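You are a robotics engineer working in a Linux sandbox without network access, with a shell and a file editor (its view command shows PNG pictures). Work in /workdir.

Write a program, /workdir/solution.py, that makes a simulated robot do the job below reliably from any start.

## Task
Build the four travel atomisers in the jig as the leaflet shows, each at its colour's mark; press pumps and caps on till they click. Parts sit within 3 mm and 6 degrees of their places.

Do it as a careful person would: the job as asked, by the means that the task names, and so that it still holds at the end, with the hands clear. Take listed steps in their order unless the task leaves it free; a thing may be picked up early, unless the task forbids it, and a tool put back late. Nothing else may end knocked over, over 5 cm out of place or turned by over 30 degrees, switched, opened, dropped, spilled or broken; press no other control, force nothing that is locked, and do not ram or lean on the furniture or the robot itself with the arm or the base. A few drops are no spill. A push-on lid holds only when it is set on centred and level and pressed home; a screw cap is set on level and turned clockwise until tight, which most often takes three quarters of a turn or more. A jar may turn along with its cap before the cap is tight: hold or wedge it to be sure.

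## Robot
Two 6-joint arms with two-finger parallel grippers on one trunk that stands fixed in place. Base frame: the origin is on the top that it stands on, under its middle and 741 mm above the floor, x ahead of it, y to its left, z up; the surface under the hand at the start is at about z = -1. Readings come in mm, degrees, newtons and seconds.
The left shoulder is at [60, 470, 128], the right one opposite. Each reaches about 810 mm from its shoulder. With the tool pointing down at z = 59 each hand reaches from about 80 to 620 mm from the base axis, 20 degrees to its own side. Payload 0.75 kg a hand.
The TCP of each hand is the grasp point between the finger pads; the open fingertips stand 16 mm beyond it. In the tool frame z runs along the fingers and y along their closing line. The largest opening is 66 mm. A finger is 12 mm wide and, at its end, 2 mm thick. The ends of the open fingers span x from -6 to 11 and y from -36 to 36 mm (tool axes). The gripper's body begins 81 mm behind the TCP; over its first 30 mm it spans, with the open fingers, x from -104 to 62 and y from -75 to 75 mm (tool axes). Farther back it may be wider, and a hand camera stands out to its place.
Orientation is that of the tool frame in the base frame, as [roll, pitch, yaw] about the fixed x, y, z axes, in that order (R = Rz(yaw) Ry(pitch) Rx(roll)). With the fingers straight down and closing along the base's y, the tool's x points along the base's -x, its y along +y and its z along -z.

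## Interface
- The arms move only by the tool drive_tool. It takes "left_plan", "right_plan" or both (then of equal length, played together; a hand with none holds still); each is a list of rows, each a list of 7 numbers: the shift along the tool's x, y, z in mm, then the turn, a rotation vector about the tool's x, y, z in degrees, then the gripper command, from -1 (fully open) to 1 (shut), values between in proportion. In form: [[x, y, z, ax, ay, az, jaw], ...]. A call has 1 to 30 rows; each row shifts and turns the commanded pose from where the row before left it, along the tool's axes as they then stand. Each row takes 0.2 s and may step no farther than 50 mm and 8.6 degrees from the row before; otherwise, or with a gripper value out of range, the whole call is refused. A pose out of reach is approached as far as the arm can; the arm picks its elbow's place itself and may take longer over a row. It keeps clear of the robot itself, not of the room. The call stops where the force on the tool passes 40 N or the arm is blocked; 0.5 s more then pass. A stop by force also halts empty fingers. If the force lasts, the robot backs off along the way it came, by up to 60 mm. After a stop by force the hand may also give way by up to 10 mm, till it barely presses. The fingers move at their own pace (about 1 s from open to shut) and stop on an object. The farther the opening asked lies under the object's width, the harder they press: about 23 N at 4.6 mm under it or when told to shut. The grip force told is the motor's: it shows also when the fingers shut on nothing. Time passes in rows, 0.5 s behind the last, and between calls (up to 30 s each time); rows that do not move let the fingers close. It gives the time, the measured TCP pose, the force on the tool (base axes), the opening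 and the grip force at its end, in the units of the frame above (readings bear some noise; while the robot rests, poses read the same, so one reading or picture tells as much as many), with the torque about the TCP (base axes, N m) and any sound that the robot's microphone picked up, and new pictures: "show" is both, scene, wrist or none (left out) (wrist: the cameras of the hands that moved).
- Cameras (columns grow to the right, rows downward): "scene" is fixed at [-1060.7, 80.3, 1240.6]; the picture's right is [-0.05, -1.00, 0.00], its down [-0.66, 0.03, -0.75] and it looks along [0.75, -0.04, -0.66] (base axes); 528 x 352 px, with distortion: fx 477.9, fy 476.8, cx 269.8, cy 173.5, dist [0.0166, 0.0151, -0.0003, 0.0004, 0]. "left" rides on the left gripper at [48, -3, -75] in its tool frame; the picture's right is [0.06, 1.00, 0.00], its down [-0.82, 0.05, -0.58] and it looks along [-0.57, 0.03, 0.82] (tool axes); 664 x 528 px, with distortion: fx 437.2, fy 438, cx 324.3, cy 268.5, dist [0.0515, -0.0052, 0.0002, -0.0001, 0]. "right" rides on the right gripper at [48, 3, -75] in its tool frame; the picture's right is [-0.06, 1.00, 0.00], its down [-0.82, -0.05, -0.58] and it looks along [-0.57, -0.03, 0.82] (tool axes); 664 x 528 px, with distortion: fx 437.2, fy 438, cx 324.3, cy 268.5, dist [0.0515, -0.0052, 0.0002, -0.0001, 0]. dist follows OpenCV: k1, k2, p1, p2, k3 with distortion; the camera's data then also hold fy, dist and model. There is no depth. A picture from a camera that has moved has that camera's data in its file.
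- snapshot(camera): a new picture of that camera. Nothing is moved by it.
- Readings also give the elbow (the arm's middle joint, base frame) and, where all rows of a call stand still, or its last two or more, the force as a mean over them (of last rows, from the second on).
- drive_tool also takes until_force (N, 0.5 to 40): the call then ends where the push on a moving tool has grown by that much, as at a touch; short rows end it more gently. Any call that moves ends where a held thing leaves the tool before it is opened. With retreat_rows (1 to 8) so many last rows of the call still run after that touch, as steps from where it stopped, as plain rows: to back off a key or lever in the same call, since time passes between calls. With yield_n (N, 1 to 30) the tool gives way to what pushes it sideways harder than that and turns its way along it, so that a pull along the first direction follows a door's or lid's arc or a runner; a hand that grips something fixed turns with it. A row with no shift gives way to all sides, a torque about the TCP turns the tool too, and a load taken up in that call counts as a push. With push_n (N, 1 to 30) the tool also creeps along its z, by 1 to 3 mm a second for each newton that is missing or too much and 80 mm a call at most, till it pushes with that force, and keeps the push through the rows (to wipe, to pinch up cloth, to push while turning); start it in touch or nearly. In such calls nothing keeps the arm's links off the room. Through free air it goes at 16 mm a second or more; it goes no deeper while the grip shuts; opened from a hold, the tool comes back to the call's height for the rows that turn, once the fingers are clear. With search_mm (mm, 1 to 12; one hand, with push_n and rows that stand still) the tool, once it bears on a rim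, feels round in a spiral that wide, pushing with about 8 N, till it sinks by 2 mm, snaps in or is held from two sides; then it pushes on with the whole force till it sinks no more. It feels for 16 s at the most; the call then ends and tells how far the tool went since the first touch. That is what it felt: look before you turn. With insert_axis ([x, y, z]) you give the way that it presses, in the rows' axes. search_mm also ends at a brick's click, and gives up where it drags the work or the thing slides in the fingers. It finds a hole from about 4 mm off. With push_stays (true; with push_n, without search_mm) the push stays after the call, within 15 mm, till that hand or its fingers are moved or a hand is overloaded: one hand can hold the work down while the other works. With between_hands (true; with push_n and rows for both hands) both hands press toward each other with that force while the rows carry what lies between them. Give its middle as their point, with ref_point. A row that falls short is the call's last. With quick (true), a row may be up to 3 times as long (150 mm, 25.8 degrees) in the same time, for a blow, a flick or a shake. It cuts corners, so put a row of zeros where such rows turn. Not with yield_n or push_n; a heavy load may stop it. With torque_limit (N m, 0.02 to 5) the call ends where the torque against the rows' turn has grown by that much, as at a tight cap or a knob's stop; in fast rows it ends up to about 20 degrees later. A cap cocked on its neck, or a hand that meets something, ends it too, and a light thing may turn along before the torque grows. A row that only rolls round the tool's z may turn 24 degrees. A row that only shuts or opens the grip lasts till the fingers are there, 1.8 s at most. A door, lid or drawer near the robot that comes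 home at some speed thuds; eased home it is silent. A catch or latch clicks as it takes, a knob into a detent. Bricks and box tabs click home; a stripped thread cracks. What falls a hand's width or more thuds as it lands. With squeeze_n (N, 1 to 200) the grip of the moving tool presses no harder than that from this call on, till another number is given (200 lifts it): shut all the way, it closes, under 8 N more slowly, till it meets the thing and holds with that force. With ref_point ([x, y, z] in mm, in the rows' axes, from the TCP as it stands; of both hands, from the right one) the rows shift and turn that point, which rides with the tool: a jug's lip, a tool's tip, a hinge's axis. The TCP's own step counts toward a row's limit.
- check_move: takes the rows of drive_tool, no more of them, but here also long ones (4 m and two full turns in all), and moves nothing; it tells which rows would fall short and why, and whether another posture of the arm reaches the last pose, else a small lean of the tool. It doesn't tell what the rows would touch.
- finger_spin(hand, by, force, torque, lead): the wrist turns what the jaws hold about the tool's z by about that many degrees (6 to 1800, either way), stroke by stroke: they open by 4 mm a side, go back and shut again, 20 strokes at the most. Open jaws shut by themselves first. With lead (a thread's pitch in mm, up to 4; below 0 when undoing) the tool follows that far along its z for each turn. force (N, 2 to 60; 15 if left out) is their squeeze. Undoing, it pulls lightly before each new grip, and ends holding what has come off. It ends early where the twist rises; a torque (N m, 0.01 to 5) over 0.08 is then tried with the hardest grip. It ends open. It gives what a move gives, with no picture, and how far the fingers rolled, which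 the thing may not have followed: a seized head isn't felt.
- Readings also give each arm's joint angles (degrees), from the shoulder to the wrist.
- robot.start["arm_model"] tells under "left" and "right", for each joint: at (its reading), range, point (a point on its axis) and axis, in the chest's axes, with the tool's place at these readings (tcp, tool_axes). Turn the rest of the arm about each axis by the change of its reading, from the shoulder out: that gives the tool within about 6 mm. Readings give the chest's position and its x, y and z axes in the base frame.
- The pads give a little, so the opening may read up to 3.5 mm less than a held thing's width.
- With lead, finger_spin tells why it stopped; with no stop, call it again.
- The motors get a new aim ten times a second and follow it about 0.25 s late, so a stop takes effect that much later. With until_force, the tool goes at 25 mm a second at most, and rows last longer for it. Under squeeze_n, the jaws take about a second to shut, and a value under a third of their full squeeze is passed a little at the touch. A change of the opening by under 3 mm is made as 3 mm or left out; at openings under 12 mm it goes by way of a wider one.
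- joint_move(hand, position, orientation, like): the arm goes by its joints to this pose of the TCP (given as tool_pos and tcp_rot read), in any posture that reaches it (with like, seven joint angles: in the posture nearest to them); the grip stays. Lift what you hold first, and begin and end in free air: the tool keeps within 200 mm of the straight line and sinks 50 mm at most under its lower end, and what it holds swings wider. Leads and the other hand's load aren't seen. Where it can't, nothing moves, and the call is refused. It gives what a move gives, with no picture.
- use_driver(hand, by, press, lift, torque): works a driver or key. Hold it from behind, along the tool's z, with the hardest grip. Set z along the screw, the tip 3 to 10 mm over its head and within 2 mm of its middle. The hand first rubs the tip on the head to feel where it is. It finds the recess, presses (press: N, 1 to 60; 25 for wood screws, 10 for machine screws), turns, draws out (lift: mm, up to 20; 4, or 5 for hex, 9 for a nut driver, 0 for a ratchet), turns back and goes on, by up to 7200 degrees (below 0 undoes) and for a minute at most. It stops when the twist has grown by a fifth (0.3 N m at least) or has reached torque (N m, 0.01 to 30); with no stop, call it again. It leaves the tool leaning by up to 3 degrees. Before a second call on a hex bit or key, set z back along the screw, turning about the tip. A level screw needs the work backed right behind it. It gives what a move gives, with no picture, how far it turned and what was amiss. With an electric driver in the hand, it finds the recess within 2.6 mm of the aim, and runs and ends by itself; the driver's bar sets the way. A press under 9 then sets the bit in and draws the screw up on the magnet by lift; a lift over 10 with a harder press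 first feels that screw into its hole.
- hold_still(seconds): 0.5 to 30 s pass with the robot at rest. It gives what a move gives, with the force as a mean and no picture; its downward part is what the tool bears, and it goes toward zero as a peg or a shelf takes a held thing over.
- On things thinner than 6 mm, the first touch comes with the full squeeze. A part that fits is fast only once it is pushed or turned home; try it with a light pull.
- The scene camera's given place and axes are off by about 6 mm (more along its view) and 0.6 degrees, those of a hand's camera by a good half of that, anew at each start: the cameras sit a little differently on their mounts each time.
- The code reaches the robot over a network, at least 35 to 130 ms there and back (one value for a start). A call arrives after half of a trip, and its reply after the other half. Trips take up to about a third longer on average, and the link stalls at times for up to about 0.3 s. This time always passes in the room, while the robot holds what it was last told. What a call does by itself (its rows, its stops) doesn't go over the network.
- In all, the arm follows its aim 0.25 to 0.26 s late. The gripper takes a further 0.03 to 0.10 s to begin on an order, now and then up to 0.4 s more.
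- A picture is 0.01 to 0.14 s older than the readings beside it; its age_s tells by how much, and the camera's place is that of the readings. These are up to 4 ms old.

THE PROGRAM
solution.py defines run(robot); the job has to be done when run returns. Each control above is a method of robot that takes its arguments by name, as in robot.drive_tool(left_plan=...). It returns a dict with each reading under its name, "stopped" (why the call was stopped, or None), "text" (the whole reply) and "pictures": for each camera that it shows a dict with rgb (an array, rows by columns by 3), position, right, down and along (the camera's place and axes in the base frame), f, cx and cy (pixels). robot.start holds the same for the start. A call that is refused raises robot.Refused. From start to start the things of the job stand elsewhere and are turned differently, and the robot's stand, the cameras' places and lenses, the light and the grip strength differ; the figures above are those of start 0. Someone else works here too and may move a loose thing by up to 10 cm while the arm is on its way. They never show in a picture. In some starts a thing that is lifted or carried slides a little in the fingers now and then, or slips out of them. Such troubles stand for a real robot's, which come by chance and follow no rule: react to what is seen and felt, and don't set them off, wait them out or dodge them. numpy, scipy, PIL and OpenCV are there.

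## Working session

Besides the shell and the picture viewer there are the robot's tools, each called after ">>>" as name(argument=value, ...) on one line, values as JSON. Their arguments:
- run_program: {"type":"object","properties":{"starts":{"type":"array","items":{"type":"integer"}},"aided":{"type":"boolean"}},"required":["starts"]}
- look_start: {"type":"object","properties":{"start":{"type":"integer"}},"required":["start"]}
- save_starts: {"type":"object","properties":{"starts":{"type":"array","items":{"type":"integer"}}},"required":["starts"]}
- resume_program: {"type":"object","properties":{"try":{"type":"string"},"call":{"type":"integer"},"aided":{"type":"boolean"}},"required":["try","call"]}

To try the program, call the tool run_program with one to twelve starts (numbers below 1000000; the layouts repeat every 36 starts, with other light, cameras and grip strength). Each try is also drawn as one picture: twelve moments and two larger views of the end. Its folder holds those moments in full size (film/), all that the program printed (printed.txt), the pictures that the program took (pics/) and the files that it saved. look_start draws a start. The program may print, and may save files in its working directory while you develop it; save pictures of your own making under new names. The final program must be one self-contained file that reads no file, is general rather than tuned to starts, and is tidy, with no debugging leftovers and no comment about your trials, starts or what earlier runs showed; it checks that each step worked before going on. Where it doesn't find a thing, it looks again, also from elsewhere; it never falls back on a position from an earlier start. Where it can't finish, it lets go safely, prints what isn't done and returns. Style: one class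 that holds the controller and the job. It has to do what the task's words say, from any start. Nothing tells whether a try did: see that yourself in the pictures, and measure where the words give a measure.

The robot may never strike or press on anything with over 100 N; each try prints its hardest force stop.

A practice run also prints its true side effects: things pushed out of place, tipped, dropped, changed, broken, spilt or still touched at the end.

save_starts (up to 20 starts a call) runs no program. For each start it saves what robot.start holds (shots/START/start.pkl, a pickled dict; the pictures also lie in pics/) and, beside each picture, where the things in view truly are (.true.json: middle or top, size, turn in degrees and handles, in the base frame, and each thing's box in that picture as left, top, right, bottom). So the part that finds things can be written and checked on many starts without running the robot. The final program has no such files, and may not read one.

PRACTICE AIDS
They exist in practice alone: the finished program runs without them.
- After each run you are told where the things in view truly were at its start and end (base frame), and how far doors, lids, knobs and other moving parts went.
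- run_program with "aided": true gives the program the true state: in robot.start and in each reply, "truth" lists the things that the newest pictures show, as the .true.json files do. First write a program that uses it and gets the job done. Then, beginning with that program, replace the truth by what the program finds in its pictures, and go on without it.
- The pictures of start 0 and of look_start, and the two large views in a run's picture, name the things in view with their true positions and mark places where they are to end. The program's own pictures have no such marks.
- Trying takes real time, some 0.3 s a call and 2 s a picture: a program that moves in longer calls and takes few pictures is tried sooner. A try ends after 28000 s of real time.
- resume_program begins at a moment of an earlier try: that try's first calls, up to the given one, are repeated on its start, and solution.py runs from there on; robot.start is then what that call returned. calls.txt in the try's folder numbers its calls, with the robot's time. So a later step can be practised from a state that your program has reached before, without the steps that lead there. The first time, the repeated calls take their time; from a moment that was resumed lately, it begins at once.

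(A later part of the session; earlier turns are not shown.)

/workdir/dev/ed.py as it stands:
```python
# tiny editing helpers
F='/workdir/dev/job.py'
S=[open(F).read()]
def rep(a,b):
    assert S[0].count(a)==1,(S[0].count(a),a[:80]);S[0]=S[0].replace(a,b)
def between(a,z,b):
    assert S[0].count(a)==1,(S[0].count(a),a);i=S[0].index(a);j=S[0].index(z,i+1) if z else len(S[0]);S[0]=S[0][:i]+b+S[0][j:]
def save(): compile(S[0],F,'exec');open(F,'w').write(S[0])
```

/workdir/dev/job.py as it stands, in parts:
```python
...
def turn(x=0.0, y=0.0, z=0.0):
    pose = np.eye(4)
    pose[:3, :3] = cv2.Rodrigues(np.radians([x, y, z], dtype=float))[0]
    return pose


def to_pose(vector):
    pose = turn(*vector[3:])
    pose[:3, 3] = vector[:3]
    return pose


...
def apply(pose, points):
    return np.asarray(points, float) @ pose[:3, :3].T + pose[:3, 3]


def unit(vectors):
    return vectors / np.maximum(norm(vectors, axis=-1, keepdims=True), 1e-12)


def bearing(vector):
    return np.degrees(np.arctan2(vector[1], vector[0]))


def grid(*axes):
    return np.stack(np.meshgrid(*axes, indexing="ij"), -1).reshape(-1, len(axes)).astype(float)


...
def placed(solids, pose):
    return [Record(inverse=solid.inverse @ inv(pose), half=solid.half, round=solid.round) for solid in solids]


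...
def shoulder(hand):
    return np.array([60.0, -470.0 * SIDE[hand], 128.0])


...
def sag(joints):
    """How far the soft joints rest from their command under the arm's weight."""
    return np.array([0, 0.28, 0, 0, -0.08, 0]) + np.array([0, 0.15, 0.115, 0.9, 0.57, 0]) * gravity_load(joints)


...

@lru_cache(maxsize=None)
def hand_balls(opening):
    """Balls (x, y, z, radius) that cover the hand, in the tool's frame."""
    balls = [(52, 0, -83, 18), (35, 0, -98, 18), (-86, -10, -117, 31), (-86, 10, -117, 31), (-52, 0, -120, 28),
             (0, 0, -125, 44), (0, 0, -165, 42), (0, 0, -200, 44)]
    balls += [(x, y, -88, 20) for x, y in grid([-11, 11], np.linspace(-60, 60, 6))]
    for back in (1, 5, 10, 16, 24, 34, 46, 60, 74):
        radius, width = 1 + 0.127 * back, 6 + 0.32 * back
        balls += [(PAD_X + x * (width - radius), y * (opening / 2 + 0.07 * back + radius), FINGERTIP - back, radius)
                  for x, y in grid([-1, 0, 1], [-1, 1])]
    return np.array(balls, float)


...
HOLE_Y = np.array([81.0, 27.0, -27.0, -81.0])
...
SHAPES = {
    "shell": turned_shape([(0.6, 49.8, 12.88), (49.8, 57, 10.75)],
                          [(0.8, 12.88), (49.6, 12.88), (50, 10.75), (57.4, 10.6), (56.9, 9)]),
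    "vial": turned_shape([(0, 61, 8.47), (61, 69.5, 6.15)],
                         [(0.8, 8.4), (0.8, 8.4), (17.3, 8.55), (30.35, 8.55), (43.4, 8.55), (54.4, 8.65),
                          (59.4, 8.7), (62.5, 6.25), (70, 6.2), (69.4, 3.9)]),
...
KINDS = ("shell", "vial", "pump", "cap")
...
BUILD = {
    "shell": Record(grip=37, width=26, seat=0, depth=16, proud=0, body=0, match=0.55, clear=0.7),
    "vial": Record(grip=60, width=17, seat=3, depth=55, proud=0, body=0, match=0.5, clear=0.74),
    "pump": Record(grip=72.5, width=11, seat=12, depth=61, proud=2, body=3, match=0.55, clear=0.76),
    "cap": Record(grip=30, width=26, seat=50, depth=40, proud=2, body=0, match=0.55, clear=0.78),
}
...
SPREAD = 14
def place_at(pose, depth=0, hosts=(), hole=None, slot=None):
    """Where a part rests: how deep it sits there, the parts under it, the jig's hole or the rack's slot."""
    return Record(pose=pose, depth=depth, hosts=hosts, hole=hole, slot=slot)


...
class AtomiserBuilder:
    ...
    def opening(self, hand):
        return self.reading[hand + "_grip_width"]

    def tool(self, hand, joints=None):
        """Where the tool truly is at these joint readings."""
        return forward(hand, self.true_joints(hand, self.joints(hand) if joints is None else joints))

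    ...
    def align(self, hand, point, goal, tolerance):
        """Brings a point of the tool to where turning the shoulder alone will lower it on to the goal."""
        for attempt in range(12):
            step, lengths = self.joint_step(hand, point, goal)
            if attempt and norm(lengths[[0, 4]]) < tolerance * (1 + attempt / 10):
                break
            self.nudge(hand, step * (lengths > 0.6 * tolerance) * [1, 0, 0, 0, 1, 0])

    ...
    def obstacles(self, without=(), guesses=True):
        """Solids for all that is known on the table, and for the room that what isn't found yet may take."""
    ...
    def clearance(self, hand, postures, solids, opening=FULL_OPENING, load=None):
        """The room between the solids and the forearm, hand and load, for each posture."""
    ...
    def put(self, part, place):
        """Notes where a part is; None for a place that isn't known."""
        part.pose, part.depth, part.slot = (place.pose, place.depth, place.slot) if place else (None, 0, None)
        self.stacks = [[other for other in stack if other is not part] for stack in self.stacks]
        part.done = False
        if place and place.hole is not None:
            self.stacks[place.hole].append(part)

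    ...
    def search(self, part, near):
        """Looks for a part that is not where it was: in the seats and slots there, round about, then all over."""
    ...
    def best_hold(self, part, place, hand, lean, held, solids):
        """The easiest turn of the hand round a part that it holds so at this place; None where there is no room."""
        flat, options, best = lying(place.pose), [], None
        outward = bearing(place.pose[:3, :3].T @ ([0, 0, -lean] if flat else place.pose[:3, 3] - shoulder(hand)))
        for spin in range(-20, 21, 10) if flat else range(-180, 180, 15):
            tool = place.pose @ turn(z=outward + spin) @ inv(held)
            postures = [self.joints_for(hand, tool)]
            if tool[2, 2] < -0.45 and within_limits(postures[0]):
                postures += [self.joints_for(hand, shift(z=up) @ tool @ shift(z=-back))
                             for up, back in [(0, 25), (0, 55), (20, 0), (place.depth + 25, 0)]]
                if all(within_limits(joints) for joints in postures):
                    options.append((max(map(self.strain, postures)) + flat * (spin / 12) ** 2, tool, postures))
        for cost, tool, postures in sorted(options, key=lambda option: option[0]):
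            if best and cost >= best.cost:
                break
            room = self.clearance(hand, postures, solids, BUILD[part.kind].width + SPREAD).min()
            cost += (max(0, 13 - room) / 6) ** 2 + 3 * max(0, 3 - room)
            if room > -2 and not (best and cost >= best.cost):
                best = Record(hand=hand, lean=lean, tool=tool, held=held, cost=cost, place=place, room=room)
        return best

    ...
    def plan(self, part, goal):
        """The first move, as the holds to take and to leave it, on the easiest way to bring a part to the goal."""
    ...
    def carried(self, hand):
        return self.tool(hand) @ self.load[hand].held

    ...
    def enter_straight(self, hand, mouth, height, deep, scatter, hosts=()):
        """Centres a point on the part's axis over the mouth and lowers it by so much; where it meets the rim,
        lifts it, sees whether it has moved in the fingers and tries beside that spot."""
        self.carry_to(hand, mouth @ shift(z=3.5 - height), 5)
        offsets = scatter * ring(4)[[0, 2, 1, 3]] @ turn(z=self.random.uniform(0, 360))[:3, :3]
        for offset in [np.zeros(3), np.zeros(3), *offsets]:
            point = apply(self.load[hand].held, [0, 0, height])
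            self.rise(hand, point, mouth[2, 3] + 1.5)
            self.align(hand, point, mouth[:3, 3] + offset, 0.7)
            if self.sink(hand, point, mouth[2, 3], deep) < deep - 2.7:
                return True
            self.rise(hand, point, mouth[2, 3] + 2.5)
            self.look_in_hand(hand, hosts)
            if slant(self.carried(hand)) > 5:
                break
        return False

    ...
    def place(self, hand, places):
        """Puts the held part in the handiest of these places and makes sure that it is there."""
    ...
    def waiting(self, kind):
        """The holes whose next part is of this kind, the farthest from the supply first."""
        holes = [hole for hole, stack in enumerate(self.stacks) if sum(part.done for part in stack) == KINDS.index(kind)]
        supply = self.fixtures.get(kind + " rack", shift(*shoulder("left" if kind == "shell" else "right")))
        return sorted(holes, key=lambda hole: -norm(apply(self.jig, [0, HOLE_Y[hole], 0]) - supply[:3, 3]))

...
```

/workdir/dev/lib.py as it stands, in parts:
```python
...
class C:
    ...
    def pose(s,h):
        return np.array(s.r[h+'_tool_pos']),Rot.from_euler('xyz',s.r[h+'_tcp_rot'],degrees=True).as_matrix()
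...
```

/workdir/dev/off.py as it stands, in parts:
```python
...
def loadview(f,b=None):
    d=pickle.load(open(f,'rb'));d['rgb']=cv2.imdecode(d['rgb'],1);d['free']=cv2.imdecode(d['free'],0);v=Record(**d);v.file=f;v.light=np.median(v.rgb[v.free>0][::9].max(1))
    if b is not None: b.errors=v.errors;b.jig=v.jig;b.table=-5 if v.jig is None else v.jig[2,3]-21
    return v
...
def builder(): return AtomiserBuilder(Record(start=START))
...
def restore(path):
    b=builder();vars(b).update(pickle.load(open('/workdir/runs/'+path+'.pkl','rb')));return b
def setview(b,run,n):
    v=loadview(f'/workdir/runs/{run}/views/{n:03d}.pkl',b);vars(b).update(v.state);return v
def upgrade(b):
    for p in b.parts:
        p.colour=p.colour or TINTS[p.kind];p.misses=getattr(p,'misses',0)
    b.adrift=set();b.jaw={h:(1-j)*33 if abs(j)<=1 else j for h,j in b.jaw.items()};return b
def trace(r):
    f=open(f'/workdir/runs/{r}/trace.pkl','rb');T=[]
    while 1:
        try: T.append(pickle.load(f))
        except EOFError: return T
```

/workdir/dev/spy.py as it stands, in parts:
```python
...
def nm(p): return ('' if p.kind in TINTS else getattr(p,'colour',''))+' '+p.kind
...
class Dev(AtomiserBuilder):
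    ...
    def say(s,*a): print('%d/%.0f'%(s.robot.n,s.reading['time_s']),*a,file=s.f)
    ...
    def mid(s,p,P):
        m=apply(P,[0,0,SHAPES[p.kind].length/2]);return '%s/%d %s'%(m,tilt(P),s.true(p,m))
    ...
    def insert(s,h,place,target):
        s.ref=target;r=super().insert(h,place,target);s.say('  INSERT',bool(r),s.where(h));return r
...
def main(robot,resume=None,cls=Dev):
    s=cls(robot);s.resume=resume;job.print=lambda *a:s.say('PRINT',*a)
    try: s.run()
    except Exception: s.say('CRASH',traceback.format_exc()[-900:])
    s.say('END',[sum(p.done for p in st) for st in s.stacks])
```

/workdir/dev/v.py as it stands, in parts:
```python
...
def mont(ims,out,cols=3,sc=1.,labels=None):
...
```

```bash
cd /workdir/dev && ./lg 031_start29 612 655 150; echo; ./lg 031_start34 895 940 150; grep -n -i "stop" ../runs/031_start56/log.txt ../runs/031_start56/calls.txt | head; python - <<'E'
from off import *
T=trace('031_start56')
C=open('/workdir/runs/031_start56/calls.txt').read().split('\n')
jm=[int(l.split()[0]) for l in C if 'joint_move' in l]
for n,h,st,*_ in T:
    if n in jm: print(n,h,st)
E
```

```text
615 see v110 pink cap True 0.89 [-0.7 -0.2 0.1] [394.9 117.3 6.8]/90 T[400, 111, 4]/90
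617 see v111 pink cap True 0.87 [0.1 -0.1 0.] [395. 117.2 6.8]/90 T[400, 111, 4]/90
621 align n2 0.8 sink n1 0.9 
624 hand v112 0.91 [-0.1 0.1 -0.1 0.4 -0.] 24.9 [394.1 117.4 32.1]/90 T[399, 112, 29]/90
629 hand v113 0.90 [-0.1 -0. 0.1 -0.1 -0.2] 24.9 [139.7 180.5 39.7]/0 T[145, 179, 37]/0
635 sink n5 15.1 [-0.5 -0.2 -0.9 0.2 0.2] F[-2. -11. 9.] T[145, 179, 13]/1
639 see v114 pink cap True 0.94 [-0.8 0.3 -0.4] [139.5 179.8 14.7]/0 T[145, 179, 13]/0
639 PLAN pink cap left 10 cost 0.0 0.0 room 32 34 to 0 [264.2 120.] 0 [76 -2 135 -2 34 0] [61 8 107 -2 50 0]
645 see v115 pink cap False 0.00 [0. 0. 0.] [139.5 179.8 14.7]/0 T[126, 81, 4]/90
646 SEARCH pink cap [139.5 179.8 14.7]
652 found [123.6 82.4 6.1]/90 T[126, 81, 4]/90
655 see v118 pink cap True 0.82 [0.3 -2.9 -0.5] [123.8 79.5 5.6]/90 T[126, 81, 4]/90
655 PLAN pink cap left 90 cost 0.4 0.5 room 16 17 to None [161.9 163.] 90 [83 20 105 -2 50 -19] [79 6 126 -2 43 -108]

896 see v150 teal cap True 0.63 [0.4 -2.2 0.8] [202.9 -225.2 9.5]/90 T[198, -226, 10]/90
896 PLAN teal cap right -55 cost 2.1 2.7 room 13 8 to None [125. -255.] 0 [75 -9 156 -75 23 106] [72 28 109 0 99 -3]
900 see v151 teal cap True 0.83 [-0.5 -0.1 -0.5] [202.5 -225.4 9.]/90 T[198, -226, 10]/90
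902 see v152 teal cap True 0.82 [-0.2 -0.1 0.2] [202.4 -225.5 9.2]/90 T[198, -226, 10]/90
909 align n5 0.5 sink n1 0.5 
912 hand v153 0.88 [0.3 -0.1 0.2 -0.3 -0.6] 24.9 [201.9 -223.3 35.3]/91 T[198, -224, 35]/90
917 hand v154 0.86 [0. 0. 0.3 -0.1 0.3] 24.9 [125.3 -254.6 42.9]/1 T[122, -253, 44]/1
927 sink n9 22.9 [-3.8 -2.1 6.9 -1.6 3.] F[-4. -14. 16.] T[122, -256, 27]/3
931 see v155 teal cap False 0.19 [0. 0. 0.] [125.9 -259.3 26.5]/0 T[118, -274, 10]/90
931 SEARCH teal cap [125.9 -259.3 26.5]
937 found [121.8 -273.5 9.3]/90 T[118, -274, 10]/90
940 see v158 teal cap True 0.76 [-0.3 -1.3 -0.8] [121.7 -274.8 8.5]/90 T[118, -274, 10]/90
940 PLAN teal cap right -110 cost 0.3 0.5 room 13 13 to None [221.4 -260.] 90 [72 1 136 0 63 -4] [43 3 132 20 57 41]
../runs/031_start56/log.txt:186:658/853   !! ['heard: snap', 'stopped in row 2 (right hand): the force on the tool passed its limit at 40 N (the readings are from after the stop); the commanded pose is now the measured one']
215 left ['fill', 'move', 'pick', 'glide', 'drive_joints']
659 right ['fill', '<genexpr>', 'press', 'press', 'drive_joints']
1082 right ['fill', 'move', 'pick', 'glide', 'drive_joints']
```

```bash
cd /workdir/dev && ./lg 031_start56 640 662 170; cat > t23.py <<'E'
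from off import *
b=builder();r='031_start29';v=setview(b,r,115);p=[p for p in b.parts if p.kind=='cap' and p.colour=='pink'][0]
for n,h,st,q0,c0,q1,c1,dr,k in trace(r):
    if 634<n<646:
        P=np.linspace(q0,q1,30);print(n,st[-2],k,q1.round(),b.tool(h,q1)[:3,3].round(),b.clearance(h,P,placed(SHAPES['cap'].solids,p.pose),40).min().round())
r2='031_start34';v=setview(b,r2,155)
for n,h,st,q0,c0,q1,c1,dr,k in trace(r2):
    if 916<n<932:
        T=b.tool(h,q1);B=hand_balls(25);z=apply(T,B[:,:3])[:,2]-B[:,3]-b.table
        print(n,st[-2],k,q1.round(1),T[:3,3].round(1),T[:3,2],(q1-c1-sag(q1)).round(1),'low',z.min().round(),B[z.argmin()].round(),b.clearance(h,[q1],b.obstacles(b.parts),25).round())
mont([loadview(f'/workdir/runs/{a}/views/{n:03d}.pkl').rgb for a,n in[(r,114),(r,115),(r,116),(r2,154),(r2,155),(r2,156)]],'o.png',3,.6)
E
python t23.py
```

```text
641 hand v112 0.82 [0.6 -0.2 0.1 -0.2 -0.6] 9.7 [246.6 -24.9 90.6]/0 T[242, -23, 90]/2
646 align n1 0.5 sink n3 -0.9 [-1.7 -0.8 -1.4 -0.1 1.4] F[-8. -16. -1.] T[243, -24, 53]/0
646 INSERT True [-1.7 -0.8 -1.4 -0.1 1.4] F[-8. -16. -1.] T[243, -24, 53]/0
650 see v113 pump True 0.86 [-0. -0.7 0.1] [246.5 -25.3 55.1]/0 T[242, -23, 53]/0
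656 align n1 0.4 sink n2 -0.3 
657 tip [0.8 1.5 -0.5] z [-0.6 -0.7] F [-3. -5. 10.] T[242, -23, 53]/1
658 !! ['heard: snap', 'stopped in row 2 (right hand): the force on the tool passed its limit at 40 N (the readings are from after the stop); the commanded pose is now th
659 tip [0.8 1. -1.] z [-0.7 -1.] F [-7. -13. -6.] T[242, -23, 52]/0
660 tip [0.8 1. -0.9] z [-0.7 -1.] F [-0. -1. -3.] T[242, -23, 52]/0
661 PRESS pump right True 5.1 [66 26 69 2 86 1] T[242, -23, 52]/0
661 DUMP pump3 cpu 41
635 nudge 1 [ 78.  42.  75.  32.  25. -40.] [ 141.  172.   33.] 6.0
636 let_go 1 [ 78.  42.  75.  32.  26. -41.] [ 141.  172.   33.] 6.0
637 let_go 3 [ 78.  42.  75.  32.  25. -40.] [ 142.  172.   33.] 6.0
638 glide 6 [ 77.  33.  84.  33.  26. -42.] [ 146.  137.   71.] 6.0
639 look 2 [ 77.  33.  85.  33.  26. -42.] [ 146.  137.   71.] 34.0
640 travel 3 [ 77.  30.  82.  28.  31. -36.] [ 144.  136.  109.] 35.0
641 travel 28 [-10. -30. 110.   0.  95.  -0.] [ 276. -501.  272.] 64.0
643 travel 15 [ 76. -11. 132.  -3.  47.   0.] [ 139.  190.   90.] 38.0
645 look 2 [ 77. -11. 132.  -3.  46.   0.] [ 138.  189.   89.] 38.0
917 look 2 [ 72.5  26.7 107.6   0.5 104.4  -2.9] [ 128.7 -243.2   55. ] [-0.24 -0.8  -0.55] [-0.2 -1.  -0.3  0.   0.4  0.2] low 18.0 [ -86.   10. -117.   31.] [ 61.]
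918 glide 3 [ 72.4  28.5 107.8   0.5 102.3  -3. ] [ 129.1 -242.9   41.4] [-0.24 -0.8  -0.55] [ 0.1 -1.  -0.6 -0.   0.9  0.3] low 5.0 [ -86.   10. -117.   31.] [ 57.]
919 nudge 1 [ 72.4  28.7 107.7   0.4 102.4  -2.7] [ 129.2 -243.1   40.7] [-0.24 -0.8  -0.55] [-0.1 -1.3  0.1  0.2  0.1 -0.3] low 4.0 [ -86.   10. -117.   31.] [ 57.]
920 nudge 1 [ 72.5  29.3 107.8   0.3 102.8  -2.4] [ 128.9 -244.9   39.5] [-0.24 -0.81 -0.53] [-0.1 -1.1  0.2  0.1  0.4 -0.1] low -0.0 [ -86.   10. -117.   31.] [ 57.]
921 nudge 1 [ 72.4  29.6 107.7   0.3 102.8  -2.2] [ 129.2 -245.1   38.5] [-0.24 -0.81 -0.53] [-0.2 -1.3  0.1  0.2  0.2 -0. ] low -2.0 [ -86.   10. -117.   31.] [ 56.]
922 nudge 1 [ 72.4  30.1 107.7   0.2 102.8  -2.1] [ 129.1 -246.2   36.5] [-0.24 -0.82 -0.52] [-0.1 -1.1  0.2  0.1  0.2 -0.1] low -5.0 [ -86.   10. -117.   31.] [ 56.]
923 nudge 1 [ 72.4  30.2 107.6   0.3 103.1  -2.1] [ 129.1 -246.2   37. ] [-0.24 -0.82 -0.51] [-0.1 -1.6  0.   0.3  0.4 -0.1] low -5.0 [ -86.   10. -117.   31.] [ 56.]
924 nudge 1 [ 72.4  30.2 107.6   0.2 103.2  -2.1] [ 129.1 -246.2   37.1] [-0.24 -0.82 -0.51] [-0.1 -1.7  0.1  0.2  0.4 -0.1] low -6.0 [ -86.   10. -117.   31.] [ 56.]
925 nudge 1 [ 72.4  30.3 107.5   0.2 103.4  -2.1] [ 129.1 -246.1   37.4] [-0.25 -0.82 -0.51] [-0.1 -1.9  0.   0.2  0.5 -0.1] low -6.0 [ -86.   10. -117.   31.] [ 56.]
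926 nudge 1 [ 72.4  30.3 107.5   0.2 103.4  -2.1] [ 129.1 -246.1   37.4] [-0.25 -0.82 -0.51] [-0.1 -2.1  0.1  0.2  0.4 -0.1] low -6.0 [ -86.   10. -117.   31.] [ 56.]
927 nudge 1 [ 72.4  30.3 107.4   0.2 103.6  -2.1] [ 129.1 -246.1   38. ] [-0.24 -0.83 -0.51] [-0.  -2.3  0.1  0.2  0.6 -0.2] low -5.0 [ -86.   10. -117.   31.] [ 56.]
928 let_go 1 [ 72.4  30.3 107.4   0.1 103.8  -1.8] [ 129.3 -246.3   38.5] [-0.24 -0.83 -0.51] [-0.1 -0.   0.1  0.2  0.2 -0.3] low -5.0 [ -86.   10. -117.   31.] [ 56.]
929 let_go 3 [ 72.5  30.3 107.4   0.1 103.8  -1.8] [ 129.3 -246.3   38.5] [-0.24 -0.83 -0.51] [-0.  -0.   0.1  0.1  0.2 -0.3] low -5.0 [ -86.   10. -117.   31.] [ 56.]
930 glide 6 [ 72.6  32.7  95.3  -0.  113.5  -1.4] [ 141.2 -204.8   68.1] [-0.24 -0.83 -0.51] [-0.  -1.1  0.4  0.1 -0.  -0.1] low 24.0 [ -86.   10. -117.   31.] [ 44.]
931 look 2 [ 72.6  32.7  95.2  -0.  113.6  -1.4] [ 141.3 -204.5   68.1] [-0.24 -0.83 -0.51] [-0.  -1.1  0.3  0.1  0.  -0.1] low 24.0 [ -86.   10. -117.   31.] [ 44.]
```

View /workdir/dev/o.png

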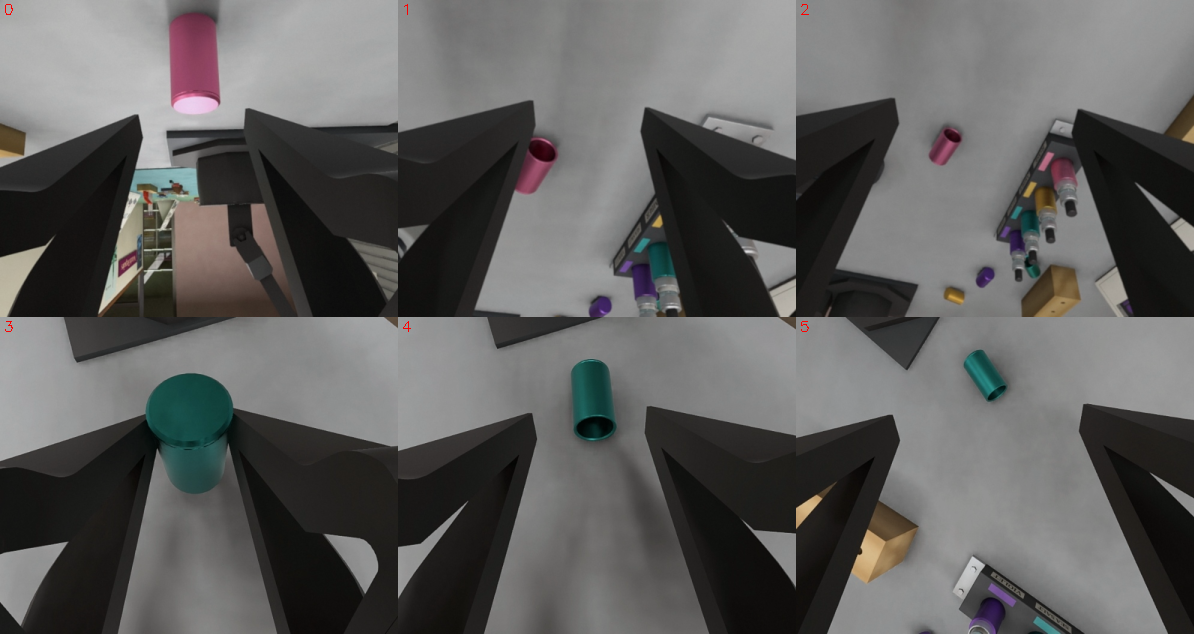

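```bash
cd /workdir/dev && for r in ../runs/031_*; do awk '/PLAN/{k=($3=="pump"||$3=="vial")?$3:$4} /PECK/{c[k]++} END{for(k in c) printf "%s:%d ",k,c[k]; print FILENAME}' $r/log.txt; done; grep -n "PECK" ../runs/031_start28/log.txt | cut -d/ -f1 | tr '\n' ' '; python - <<'E'
import glob,re,numpy as np
G=[]
for f in glob.glob('/workdir/runs/03[01]_*/log.txt'):
    L=open(f).read().split('\n');on=0
    for i,l in enumerate(L):
        if 'PLAN' in l: on='to None' in l
        m=re.search(r'sink n\d+ (\S+) \[',l)
        if on and m: G.append(float(m[1])-16)
print(len(G),np.sort(G)[[0,1,2,5,len(G)//2,-6,-5,-4,-3,-2,-1]])
E
```

```text
pump:1 ../runs/031_start26/log.txt
cap:1 pump:4 ../runs/031_start27/log.txt
cap:2 pump:14 ../runs/031_start28/log.txt
cap:1 ../runs/031_start29/log.txt
cap:1 vial:1 ../runs/031_start30/log.txt
cap:5 pump:1 ../runs/031_start31/log.txt
../runs/031_start32/log.txt
../runs/031_start33/log.txt
pump:8 ../runs/031_start34/log.txt
cap:1 ../runs/031_start35/log.txt
cap:2 pump:2 ../runs/031_start50/log.txt
pump:3 ../runs/031_start56/log.txt
124:467 128:485 131:494 134:505 137:512 159:570 162:578 165:590 168:600 175:625 178:636 181:647 184:657 191:678 277:933 307:1033 147 [-4.6 -3.7 -2.8 -2.4 -0.6  1.7  1.9  1.9  2.3  3.7  6.9]
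```

```bash
cd /workdir/dev && ./lg 031_start28 432 700 110 | grep -v "tip\|PECK\|snap\|DUMP"; grep SURVEY ../runs/031_start28/log.txt
```

```text
433 align n1 0.4 sink n4 0.6 [-2.1 -0.2 0.2 -0. 1.2] F[-1. 3. 5.] T[240, 109, 55]/1
433 INSERT True [-2.1 -0.2 0.2 -0. 1.2] F[-1. 3. 5.] T[240, 109, 55]/1
437 see v90 pump True 0.86 [-0.1 0.7 -0.8] [247.6 113.1 54.4]/0 T[241, 108, 53]/0
443 align n1 0.1 sink n2 0.5 
448 PRESS pump left True 3.3 [62 11 91 1 78 2] T[241, 108, 52]/0
448 PLAN pump right 25 cost 0.1 0.1 room 12 35 to 1 [251.4 58.9] 0 [52 11 107 -2 38 0] [70 27 80 -2 50 0]
453 see v91 pump True 0.83 [0.3 0.2 0.8] [347.3 -100.3 42.]/0 T[340, -105, 40]/0
455 see v92 pump True 0.86 [-0.1 -0.2 0.2] [347.1 -100.4 42.2]/0 T[340, -105, 40]/0
460 align n1 0.3 sink n3 -1.3 
463 hand v93 0.91 [0.8 0.3 0.5 0.3 -0.6] 9.6 [347.1 -101.1 120.9]/0 T[341, -106, 119]/1
466 hand v94 0.86 [-0.1 0.4 -0.1 0.3 0.1] 9.6 [251.9 59.1 135.5]/1 T[246, 55, 135]/1
476 align n3 0.4 sink n3 -0.4 [-2.2 0.2 51.6 -0.2 0.9] F[-2. -11. -1.] T[245, 54, 106]/1
478 hand v95 0.85 [-0.1 0.1 -0. 0.1 0.1] 9.6 [250.3 59.1 90.3]/0 T[245, 55, 89]/0
485 align n1 0.5 sink n5 4.9 [1.8 0.4 4.4 0.1 0.2] F[-2. -4. 10.] T[246, 57, 59]/1
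487 hand v96 0.80 [-0.3 -0.3 0. -0.3 0.2] 9.6 [251.8 61.4 63.]/0 T[246, 58, 62]/0
494 align n3 0.3 sink n4 5.1 [2.4 -0.4 4.6 -0.2 0.6] F[-2. -7. 8.] T[246, 58, 59]/2
498 hand v97 0.86 [-1.3 0. -0.2 -0.1 1.2] 9.6 [252.9 64.5 66.1]/1 T[247, 61, 66]/1
505 align n1 0.6 sink n6 4.7 [-0.5 1. 4.3 -0.3 2.4] F[-1. -5. 9.] T[244, 57, 59]/2
507 hand v98 0.89 [-0.2 -0.1 -0. -0.1 0.2] 9.6 [250.6 59.8 63.]/2 T[245, 56, 63]/2
512 align n1 0.3 sink n4 4.7 [0.2 -1.1 4.3 -0.5 2.4] F[-6. -16. 4.] T[246, 57, 59]/2
514 hand v99 0.93 [-0.1 -0.1 -0. -0.1 0.1] 9.6 [252.7 61.4 64.6]/2 T[247, 58, 64]/2
521 align n4 0.8 sink n3 0.5 [-6.3 -0.8 0.2 -0.6 3.9] F[-2. -6. 3.] T[244, 52, 55]/4
521 INSERT True [-6.3 -0.8 0.2 -0.6 3.9] F[-2. -6. 3.] T[244, 52, 55]/4
525 see v100 pump True 0.89 [-1.6 -0.4 -0.6] [249.8 58.6 54.6]/0 T[244, 55, 53]/0
535 align n1 0.4 sink n4 -1.8 
540 PRESS pump left True 3.3 [65 20 78 1 82 3] T[244, 55, 52]/0
540 PLAN pump right 10 cost 0.0 0.1 room 14 35 to 2 [255.4 4.4] 0 [48 12 102 -2 57 0] [67 27 77 -2 68 0]
545 see v101 pump True 0.86 [0.4 0.2 1.] [344.7 -148.2 42.2]/0 T[337, -153, 40]/0
547 see v102 pump True 0.78 [-0.2 -0.4 0.6] [344.5 -148.6 42.8]/0 T[337, -153, 40]/0
551 align n1 0.5 sink n2 0.7 
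554 hand v103 0.93 [0.5 -1.3 -0.2 -1.1 -0.5] 9.6 [341.9 -147.2 121.3]/0 T[335, -151, 119]/0
557 hand v104 0.79 [-0.8 0.4 -0.6 0.3 0.9] 9.6 [253.3 4.8 137.8]/1 T[248, 1, 137]/1
561 align n1 0.2 sink n2 0.9 [-1.8 0.9 52.9 0.6 1.5] F[-7. -16. -5.] T[249, 0, 107]/2
563 hand v105 0.85 [0.8 0.2 1.3 0.2 -1.3] 9.6 [255.3 5.7 91.1]/1 T[249, 2, 89]/1
570 align n1 0.6 sink n5 5.3 [-0.6 1.6 4.8 0.1 0.5] F[-2. -5. 8.] T[247, 1, 58]/2
572 hand v106 0.83 [-0.9 0.1 -0.1 0.1 0.8] 9.6 [253.7 5.3 64.9]/1 T[247, 2, 63]/2
578 align n1 0.3 sink n5 5.5 [0.8 0.3 5. 0.2 0.8] F[-2. -4. 10.] T[248, 2, 58]/3
582 hand v107 0.84 [-4. 1. -0.6 0.7 3.5] 9.6 [254.7 5.3 66.9]/4 T[248, 2, 66]/4
590 align n3 0.5 sink n5 4.1 [-3.2 1.1 3.8 1. 4.4] F[-3. -5. 8.] T[248, 0, 58]/5
593 hand v108 0.84 [-0.7 0.2 0.2 0.2 0.4] 9.6 [255.2 5.7 65.9]/4 T[249, 2, 65]/4
600 align n1 0.1 sink n6 3.5 [-0.5 1.1 3.2 1.1 4.4] F[-0. -2. 12.] T[248, 1, 58]/9
603 hand v109 0.93 [-5.6 -0.2 1.6 -0.1 4.] 9.6 [255. 5.7 67.8]/7 T[249, 2, 66]/8
603 INSERT False [-3.9 1.6 12.9 1.1 7.3] F[7. 16. -1.] T[249, 2, 66]/8
607 hand v110 0.82 [-0.6 0.1 -0.8 0.1 1.] 9.6 [255.5 5.7 133.6]/1 T[250, 2, 133]/1
614 align n2 0.8 sink n4 1.0 [-0.2 0.5 53. 0.4 1.3] F[-2. -5. 2.] T[250, 2, 107]/1
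616 hand v111 0.88 [0.2 0.3 0.1 0.2 -0.3] 9.6 [255.9 5.5 87.8]/0 T[250, 2, 87]/0
625 align n3 0.9 sink n5 4.9 [2.3 -0.3 4.4 0.1 -0.2] F[-2. -2. 10.] T[250, 2, 59]/1
628 hand v112 0.89 [-2.1 -0.1 0.3 -0.1 1.5] 9.6 [256.8 5.3 63.8]/1 T[251, 2, 63]/1
636 align n3 0.7 sink n5 4.4 [0.9 0.2 3.9 -0.1 1.6] F[-3. -11. 8.] T[249, 1, 58]/5
639 hand v113 0.85 [-3.3 -0. 0.6 -0. 2.3] 9.6 [254.1 4.9 65.3]/3 T[248, 1, 64]/5
647 align n3 0.2 sink n5 5.1 [-1.6 -0.7 4.7 -0. 3.9] F[-1. -4. 9.] T[250, 1, 58]/6
650 hand v114 0.89 [-1.1 0. 0.1 0. 0.9] 9.6 [255.9 4.9 64.7]/5 T[250, 1, 64]/5
657 align n2 0.2 sink n5 3.5 [-4.9 0.2 3.3 -0. 5.5] F[-5. -11. 7.] T[248, -1, 58]/7
660 hand v115 0.89 [-1.6 -0.2 0.7 -0.2 1.4] 9.6 [254. 3.4 65.4]/6 T[248, 0, 64]/7
660 INSERT False [-5.8 0.7 10.5 -0.2 6.3] F[5. 15. -3.] T[248, 0, 64]/7
664 hand v116 0.84 [0.3 0.1 0.1 0.1 -0.3] 9.6 [255.1 4.9 134.4]/0 T[250, 1, 133]/1
669 align n1 0.7 sink n3 -0.8 [-0.8 0. 51.2 0.1 1.3] F[-4. -8. 2.] T[248, 0, 105]/2
671 hand v117 0.85 [-0.1 0.3 0.1 0.2 0.] 9.6 [255.2 4.9 90.1]/0 T[249, 1, 89]/0
678 align n1 0.5 sink n5 4.6 [1.6 -0.6 4.1 0. -0.1] F[-4. -10. 9.] T[249, 1, 58]/1
681 hand v118 0.86 [-0.9 -0.1 0. -0.1 0.8] 9.6 [255.3 5.4 64.5]/0 T[249, 1, 63]/1
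685 align n1 0.6 sink n3 0.2 [-1.9 -1.7 -0.3 -0.2 1.7] F[-3. -9. 3.] T[249, -1, 54]/2
685 INSERT True [-1.9 -1.7 -0.3 -0.2 1.7] F[-3. -9. 3.] T[249, -1, 54]/2
689 see v119 pump True 0.94 [-1.5 -0.9 -0.7] [253.9 3.5 54.5]/0 T[248, -1, 53]/0
695 align n1 0.0 sink n2 0.3 
699 PRESS pump right True 3.3 [67 34 58 -2 90 0] T[248, 0, 52]/0
699 PLAN pump right 10 cost 0.0 0.0 room 14 33 to 3 [259.5 -49.] 0 [44 6 111 -2 54 0] [64 18 91 -2 62 0]
141/206 SURVEY v40 cal 22 1.6 2.4 [253.4  31.4  17.3   0.    0.    4. ] ['leaflet', 'pump rack', 'vial rack'] missing []
```

```bash
cd /workdir/dev && cat > t24.py <<'E'
# every ferrule attempt: offset at rim level vs nominal hole and vs the pump as seen after release
from off import *
import re
b=builder();rows=[]
vec=lambda l:np.array(re.search(r'\[(.*?)\]',l)[1].split(),float)
for run in sorted(sum([glob.glob(f'/workdir/runs/{a}_start*/') for a in sys.argv[1:]],[])):
    r=run.split('/')[-2];T=trace(r);L=[l for l in open(run+'log.txt').read().split('\n') if 'PECK' not in l];on=0;cur=[]
    for i,l in enumerate(L):
        if 'PLAN' in l:
            m=re.search(r'PLAN  pump (\w+) (\S+) .* to (\d) ',l);on=bool(m);cur=[]
            if m: hand,lean,hole=m[1],int(m[2]),int(m[3])
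        m=re.search(r'^(\d+)/\d+ +hand v(\d+)',l)
        if on and m and 'sink' in L[i-1] and 'sink' in L[i+1]:
            n0=int(m[1]);n1=int(L[i+1].split('/')[0]);gap=float(re.search(r'sink n\d+ (\S+)',L[i+1])[1])
            v=setview(b,r,int(m[2]));ld=b.load[hand];held=ld.held@to_pose(np.r_[vec(l),0])
            mouth=apply(b.jig,[0,HOLE_Y[hole],58]);R=turn(z=bearing(mouth-shoulder(hand)))[:3,:3];pt=apply(held,[0,0,54])
            P=np.array([(apply(b.tool(hand,q),pt)-mouth)@R for n,h,s,q0,c0,q1,c1,dr,k in T if n0<n<=n1 and s[-3]=='sink' for q in(q0,q1)])
            if not len(P) or P[0,2]>15 or gap>9: continue
            j=np.argmax(P[:,2]<1.3) if (P[:,2]<1.3).any() else len(P)-1
            sw=vec(L[i+2])[4] if 'hand v' in L[i+2] else 0
            cur.append([r,hand,gap<2.8,(P[j,:2]+P[max(j-1,0),:2])/2,sw,len(cur),(b.seat('pump',hole).pose[:3,3]-mouth)@R])
        if on and cur and 'see v' in l and 'INSERT True' in L[i-1]:
            fin=(np.array(re.findall(r'\[(.*?)\]',l)[1].split(),float)-mouth)@R
            rows+=[c+[fin[:2]] for c in cur];cur=[]
ims=[]
for a in sys.argv[1:]:
  for rel in(0,1):
    im=np.full((400,400,3),255,np.uint8)
    for k in range(1,4): cv2.circle(im,(200,200),50*k,(200,200,200),1)
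    for r,hand,ok,p,sw,k,seat,fin in rows:
        if r[:3]!=a: continue
        q=p-rel*fin;cv2.circle(im,(int(200+50*q[0]),int(200-50*q[1])),4,(0,170,0) if ok else (255,0,0) if sw>.5 else (0,0,255) if sw<-.5 else (0,0,0),-1 if hand=='right' else 1)
    ims.append(im)
  print(a,'final seen',np.mean([x[7] for x in rows if x[0][:3]==a and x[5]==0 and x[1]=='right'],0),np.std([x[7] for x in rows if x[0][:3]==a and x[5]==0],0),'seat',np.mean([x[6][:2] for x in rows if x[0][:3]==a and x[5]==0],0))
mont(ims,'o.png',4,.8)
E
python t24.py 030 031
```

```text
030 final seen [-6.37 -1.06] [ 41.71  12.73] seat [ 0.18  0.16]
031 final seen [-0.37  0.32] [ 0.45  0.77] seat [ 0.17  0.21]
```

View /workdir/dev/o.png

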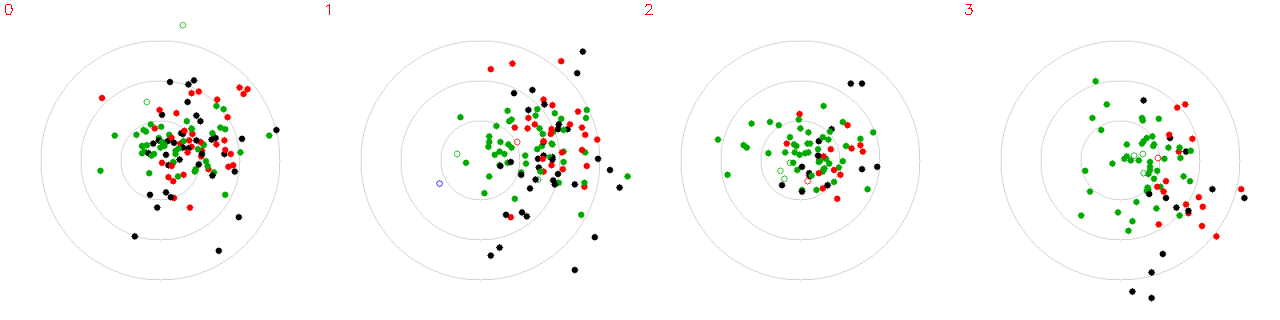

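```bash
cd /workdir/dev && for r in ../runs/031_*; do awk '/PLAN/{k=($3=="pump"||$3=="vial")?$3:$4; p=$5" "$6} {if(/PECK/&&k!="pump"){print substr(FILENAME,13,7),k,p,prev;n=2} else if(n>0){if(n==1)print "          ->",$0;n--}; prev=$0}' $r/log.txt; done | sed 's/  */ /g; s/\[ /[/g' | cut -c1-150
```

```text
start27 cap right 18 906/1113 align n5 0.9 sink n4 -5.8 [-0.9 -0.4 10.7 0.4 1.2] F[-7. -20. -4.] T[260, 47, 82]/1
 -> 913/1118 INSERT True [-0.9 0.5 -0.9 -0.3 1.1] F[-5. -14. 1.] T[259, 48, 70]/1
start28 cap right 18 932/1163 align n1 0.3 sink n2 -0.5 [-0.1 -0. 16. -0.1 1.1] F[-2. -4. 3.] T[245, 55, 92]/1
 -> 939/1169 INSERT True [0.4 -0.2 -0.8 -0.1 0.7] F[-3. -9. 4.] T[245, 55, 74]/2
start28 cap left 10 1033/1299 align n3 0.7 sink n4 5.8 [0.4 -0.3 5.3 -0.1 0.4] F[-2. 7. 8.] T[247, 0, 81]/0
 -> 1040/1305 align n1 0.3 sink n3 0.2 [-0.9 0.6 -0.3 0.1 0.8] F[-4. 9. 1.] T[247, 1, 75]/1
start29 cap left 18 749/1012 align n1 0.4 sink n5 6.3 [1. 1.2 5.8 1. 0.3] F[-5. 8. 8.] T[270, 116, 77]/1
 -> 756/1018 align n1 0.4 sink n4 0.2 [-0.4 0.8 -0.3 1.1 1.3] F[-5. 8. 1.] T[270, 117, 70]/2
start30 vial 25 cost 292/392 hand v64 0.82 [-0. 0. -0.3 -0. 0.3] 16.0 [253.9 -68.4 118. ]/1 T[249, -68, 117]/1
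 -> 300/400 hand v65 0.81 [-0.2 0.3 -0. 0.3 0.4] 15.5 [256.9 -65.9 70.5]/1 T[252, -66, 70]/1
start30 cap left 10 659/849 align n2 0.2 sink n5 4.5 [2.6 -0.5 4. 0. 0.8] F[-8. 12. 6.] T[270, 92, 82]/3
 -> 666/855 align n1 0.7 sink n3 0.2 [0.2 -0.4 -0.3 -0.2 3.5] F[-6. 8. 2.] T[269, 93, 77]/3
start31 cap right 25 787/998 align n1 0.7 sink n4 6.1 [-0.7 -0.7 5.6 -0.1 0.1] F[-2. -6. 8.] T[294, 48, 82]/0
 -> 795/1005 align n3 0.5 sink n3 -0.2 [-1.2 -0.2 -0.7 -0.2 0.6] F[-6. -15. -1.] T[294, 48, 75]/1
start31 cap left 18 907/1155 align n2 0.7 sink n4 6.1 [0.8 0.9 5.6 0.1 0.3] F[-6. 13. 6.] T[291, -5, 82]/0
 -> 917/1163 align n1 0.8 sink n5 4.8 [2.3 0.3 4.3 0.2 0.4] F[-5. 11. 7.] T[291, -6, 81]/1
start31 cap left 18 917/1163 align n1 0.8 sink n5 4.8 [2.3 0.3 4.3 0.2 0.4] F[-5. 11. 7.] T[291, -6, 81]/1
 -> 928/1172 align n1 0.2 sink n6 5.3 [2.3 -0.2 4.8 0.5 1.1] F[-0. 3. 9.] T[291, -7, 81]/2
start31 cap left 18 928/1172 align n1 0.2 sink n6 5.3 [2.3 -0.2 4.8 0.5 1.1] F[-0. 3. 9.] T[291, -7, 81]/2
 -> 935/1177 align n1 0.3 sink n4 6.5 [0.9 -0.4 6. 0.6 1.6] F[-2. 6. 8.] T[290, -6, 82]/2
start31 cap left 18 935/1177 align n1 0.3 sink n4 6.5 [0.9 -0.4 6. 0.6 1.6] F[-2. 6. 8.] T[290, -6, 82]/2
 -> 942/1183 align n1 0.7 sink n4 0.2 [-1.5 0.3 -0.3 0.3 2.6] F[-8. 15. -2.] T[290, -4, 76]/2
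start35 cap right 10 787/1039 align n2 0.5 sink n4 4.7 [0.8 0.4 4.2 0.2 0.5] F[0. -6. 7.] T[192, -7, 83]/1
 -> 797/1047 align n3 0.4 sink n4 0.8 [-0.2 0.4 0.3 0.5 1.2] F[1. 1. 6.] T[191, -8, 79]/1
start50 cap right 10 1034/1413 align n3 0.7 sink n4 4.7 [2.1 0.3 4.2 -0.2 0.2] F[-7. -10. 8.] T[316, -129, 82]/2
 -> 1047/1424 align n2 0.7 sink n6 4.0 [1.2 -0.2 3.5 0.1 2.3] F[-3. -3. 9.] T[316, -129, 81]/3
start50 cap right 10 1047/1424 align n2 0.7 sink n6 4.0 [1.2 -0.2 3.5 0.1 2.3] F[-3. -3. 9.] T[316, -129, 81]/3
 -> 1055/1432 align n1 0.3 sink n4 0.5 [-0.1 0.3 0. 0.3 3.9] F[-2. -3. 2.] T[316, -129, 77]/4
```

```bash
cd /workdir/dev && cat > e1.py <<'E'
from ed import *
rep("""            room = self.clearance(hand, postures, solids, BUILD[part.kind].width + SPREAD).min()
            cost +=""","""            room = min(self.clearance(hand, postures, solids, BUILD[part.kind].width + SPREAD).min(),
                       (apply(tool, HAND_BODY[:, :3])[:, 2] - HAND_BODY[:, 3]).min() - self.table - 6)
            cost +=""")
between("@lru_cache(maxsize=None)\ndef hand_balls","    for back in (1, 5",'''HAND_BODY = np.array([(52, 0, -83, 18), (35, 0, -98, 18), (-86, -10, -117, 31), (-86, 10, -117, 31), (-52, 0, -120, 28),
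                      (0, 0, -125, 44), (0, 0, -165, 42), (0, 0, -200, 44),
                      *grid([-11, 11], np.linspace(-60, 60, 6), [-88], [20])])


@lru_cache(maxsize=None)
def hand_balls(opening):
    """Balls (x, y, z, radius) that cover the hand's body and its fingers, in the tool's frame."""
    balls = list(HAND_BODY)
''')
rep("""        lifts it, sees whether it has moved in the fingers and tries beside that spot.\"\"\"
""","""        lifts it, sees whether it has moved in the fingers and tries beside that spot.

        The soft arm slides outward on what it touches, so the aim lies a little toward the shoulder.
        \"\"\"
        aim = mouth[:3, 3] + 0.9 * unit((shoulder(hand) - mouth[:3, 3]) * [1, 1, 0])
""")
rep("self.align(hand, point, mouth[:3, 3] + offset, 0.7)","self.align(hand, point, aim + offset, 0.7)")
save()
E
python e1.py; cat > t25.py <<'E'
# planner feasibility for caps on all stored layouts
from off import *
import job
for f in sorted(glob.glob('/workdir/runs/0[23][901]_*/ready.pkl'))[int(sys.argv[1])::2]:
    r=f.split('/')[-2];fs=glob.glob(f'/workdir/runs/{r}/pump?.pkl')
    if len(fs)<4: continue
    b=upgrade(restore(r+'/'+os.path.basename(max(fs,key=os.path.getmtime))[:-4]));out=[]
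    for hole in b.waiting('cap'):
        p=[p for p in b.parts if p.kind=='cap' and p.colour==b.marks[hole]][0];s=''
        for k in range(6):
            try: a,c=b.plan(p,b.seat('cap',hole))
            except Setback: s+='FAIL';break
            s+='%d/%d '%(a.room,c.room)
            b.put(p,c.place if c.place.depth else place_at(c.tool@c.held))
            if c.place.hole is not None: p.done=True;break
        out.append(s)
    print(r,'| '.join(out),flush=True)
E
(python t25.py 0 > a.txt & python t25.py 1 > b.txt; wait); cat a.txt b.txt
```

```text
029_start10 14/16 14/12 16/30 | 9/15 14/19 32/22 | 16/16 14/21 18/32 | 16/16 14/19 32/26 
029_start13 15/19 18/30 | 8/19 33/18 | 14/15 14/19 33/19 | 14/16 14/13 32/16 
029_start4 6/15 14/19 32/22 | 11/19 33/25 | 10/16 14/19 33/23 | 14/16 33/21 
029_start6 3/19 27/32 | 15/16 14/19 32/27 | 12/19 33/30 | 13/15 14/19 33/29 
029_start8 16/16 14/19 32/21 | 8/18 33/23 | 8/18 33/21 | 3/15 14/19 33/20 
030_start14 9/12 32/23 | 15/16 14/19 33/25 | 12/16 14/19 33/23 | 13/19 24/22 
030_start16 16/16 14/19 33/28 | 16/18 33/26 | 9/19 26/25 | 15/14 14/18 33/24 
030_start18 9/12 33/33 | 0/14 10/19 33/20 | 16/16 13/19 32/21 | 13/19 17/24 
030_start20 16/16 14/19 31/30 | 12/15 14/19 21/18 | 14/16 14/19 29/21 | 12/14 14/19 30/27 
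030_start22 15/16 14/18 33/27 | 13/19 33/23 | 15/16 14/16 33/22 | 13/19 33/20 
030_start24 16/16 14/19 33/31 | 14/13 32/26 | 12/16 14/19 32/14 | 13/13 33/28 
031_start26 12/15 14/19 33/29 | 12/19 32/26 | 13/19 33/28 | 7/19 33/26 
031_start28 8/21 33/33 | 15/15 32/25 | 11/18 33/22 | 17/16 14/15 33/24 
031_start30 10/13 33/29 | 16/16 14/19 25/28 | 13/19 33/30 | 8/16 14/19 33/26 
031_start32 9/15 31/22 | 13/19 33/23 | 12/16 14/19 33/23 | 13/19 33/21 
031_start34 11/16 14/19 30/37 | 15/15 14/21 33/24 | 14/16 14/19 33/20 | 17/16 14/12 33/19 
031_start50 16/16 14/19 20/23 | 16/16 14/19 33/25 | 12/16 14/19 33/23 | 13/19 14/24 
029_start1 12/19 11/20 | 17/16 14/11 20/23 | 13/19 33/21 | 9/21 33/19 
029_start11 15/16 14/12 33/31 | 13/16 14/19 33/19 | 16/16 14/21 31/12 | 16/10 33/21 
029_start2 11/19 27/39 | 13/13 13/21 | 15/16 14/19 33/24 | 15/16 14/19 18/23 
029_start5 14/11 14/19 33/28 | 16/16 14/18 14/22 | 6/16 33/25 | 13/19 33/24 
029_start7 14/16 14/19 33/34 | 16/16 14/19 31/17 | 9/16 14/19 33/22 | 12/19 33/21 
029_start9 10/16 14/19 32/33 | 13/19 33/35 | 7/12 14/17 33/35 | 16/16 14/17 33/34 
030_start15 16/16 14/19 33/37 | 16/16 14/12 21/22 | 16/16 14/19 32/22 | 7/14 31/19 
030_start17 11/16 14/19 33/39 | 12/19 15/24 | 13/19 14/21 | 13/12 25/24 
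030_start19 9/19 26/30 | 13/16 33/31 | 12/19 33/31 | 14/16 13/16 33/30 
030_start21 15/16 14/19 13/20 | 16/16 14/19 19/21 | 8/15 32/22 | 9/16 14/19 24/18 
030_start23 6/21 33/28 | 15/16 14/19 33/31 | 14/13 33/30 | 17/16 13/19 33/29 
030_start25 8/21 33/30 | 14/15 14/19 33/16 | 13/12 32/27 | 16/16 14/15 33/28 
031_start27 9/17 27/33 | 15/16 12/19 30/20 | 13/19 30/23 | 13/15 33/25 
031_start29 15/21 31/33 | 9/14 31/19 | 8/16 12/19 32/22 | 12/21 33/23 
031_start31 14/16 14/19 29/28 | 16/16 14/14 32/17 | 15/16 14/19 32/12 | 9/12 33/27 
031_start33 12/16 14/13 31/23 | 9/19 27/23 | 10/19 33/24 | 9/16 14/19 27/22 
031_start35 12/12 14/13 32/28 | 8/13 33/30 | 15/19 33/28 | 15/16 14/19 33/27 
031_start56 17/16 14/19 31/32 | 13/15 14/19 21/19 | 13/16 14/19 32/25 | 12/14 14/19 33/27 
```

```bash
cd /workdir
cat > dev/drop.py <<'E'
# practice only: lets the load fall once for each kind, to try the recovery
from spy import *
class Drop(Dev):
    phase=0;kinds=KINDS;nth=1
    def drive(s,h,poses,**k):
        L=s.load[h];st=[x.name for x in traceback.extract_stack()[-8:-1]]
        done=vars(s).setdefault('dropped',set())
        if L and L.part.kind in s.kinds and L.part.kind not in done and sum(p.done for p in s.parts if p.kind==L.part.kind)>=s.nth:
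            hit=[('pick' in st and 'look' in st),('travel' in st and len(poses)>4),('place' in st and 'look' in st)][s.phase]
            if hit:
                done.add(L.part.kind)
                if s.phase==1: super().drive(h,poses[:len(poses)//2],**k);poses=poses[len(poses)//2:]
                s.say('CHECK DROP',nm(L.part),s.mid(L.part,s.carried(h)))
                j=1-2*(s.opening(h)+9)/66
                s.robot.drive_tool(**{h+'_plan':[[0]*6+[j]]*4+[[0]*6+[1]]*2})
        return super().drive(h,poses,**k)
E
cat > solution.py <<'E'
import sys; sys.path.insert(0,'/workdir/dev')
from drop import *
def run(robot):
    n=int(os.getcwd().split('start')[-1]);Drop.phase=n%3;Drop.nth=n//3%4
    main(robot,cls=Drop)
E
```

```text
(no output)
```

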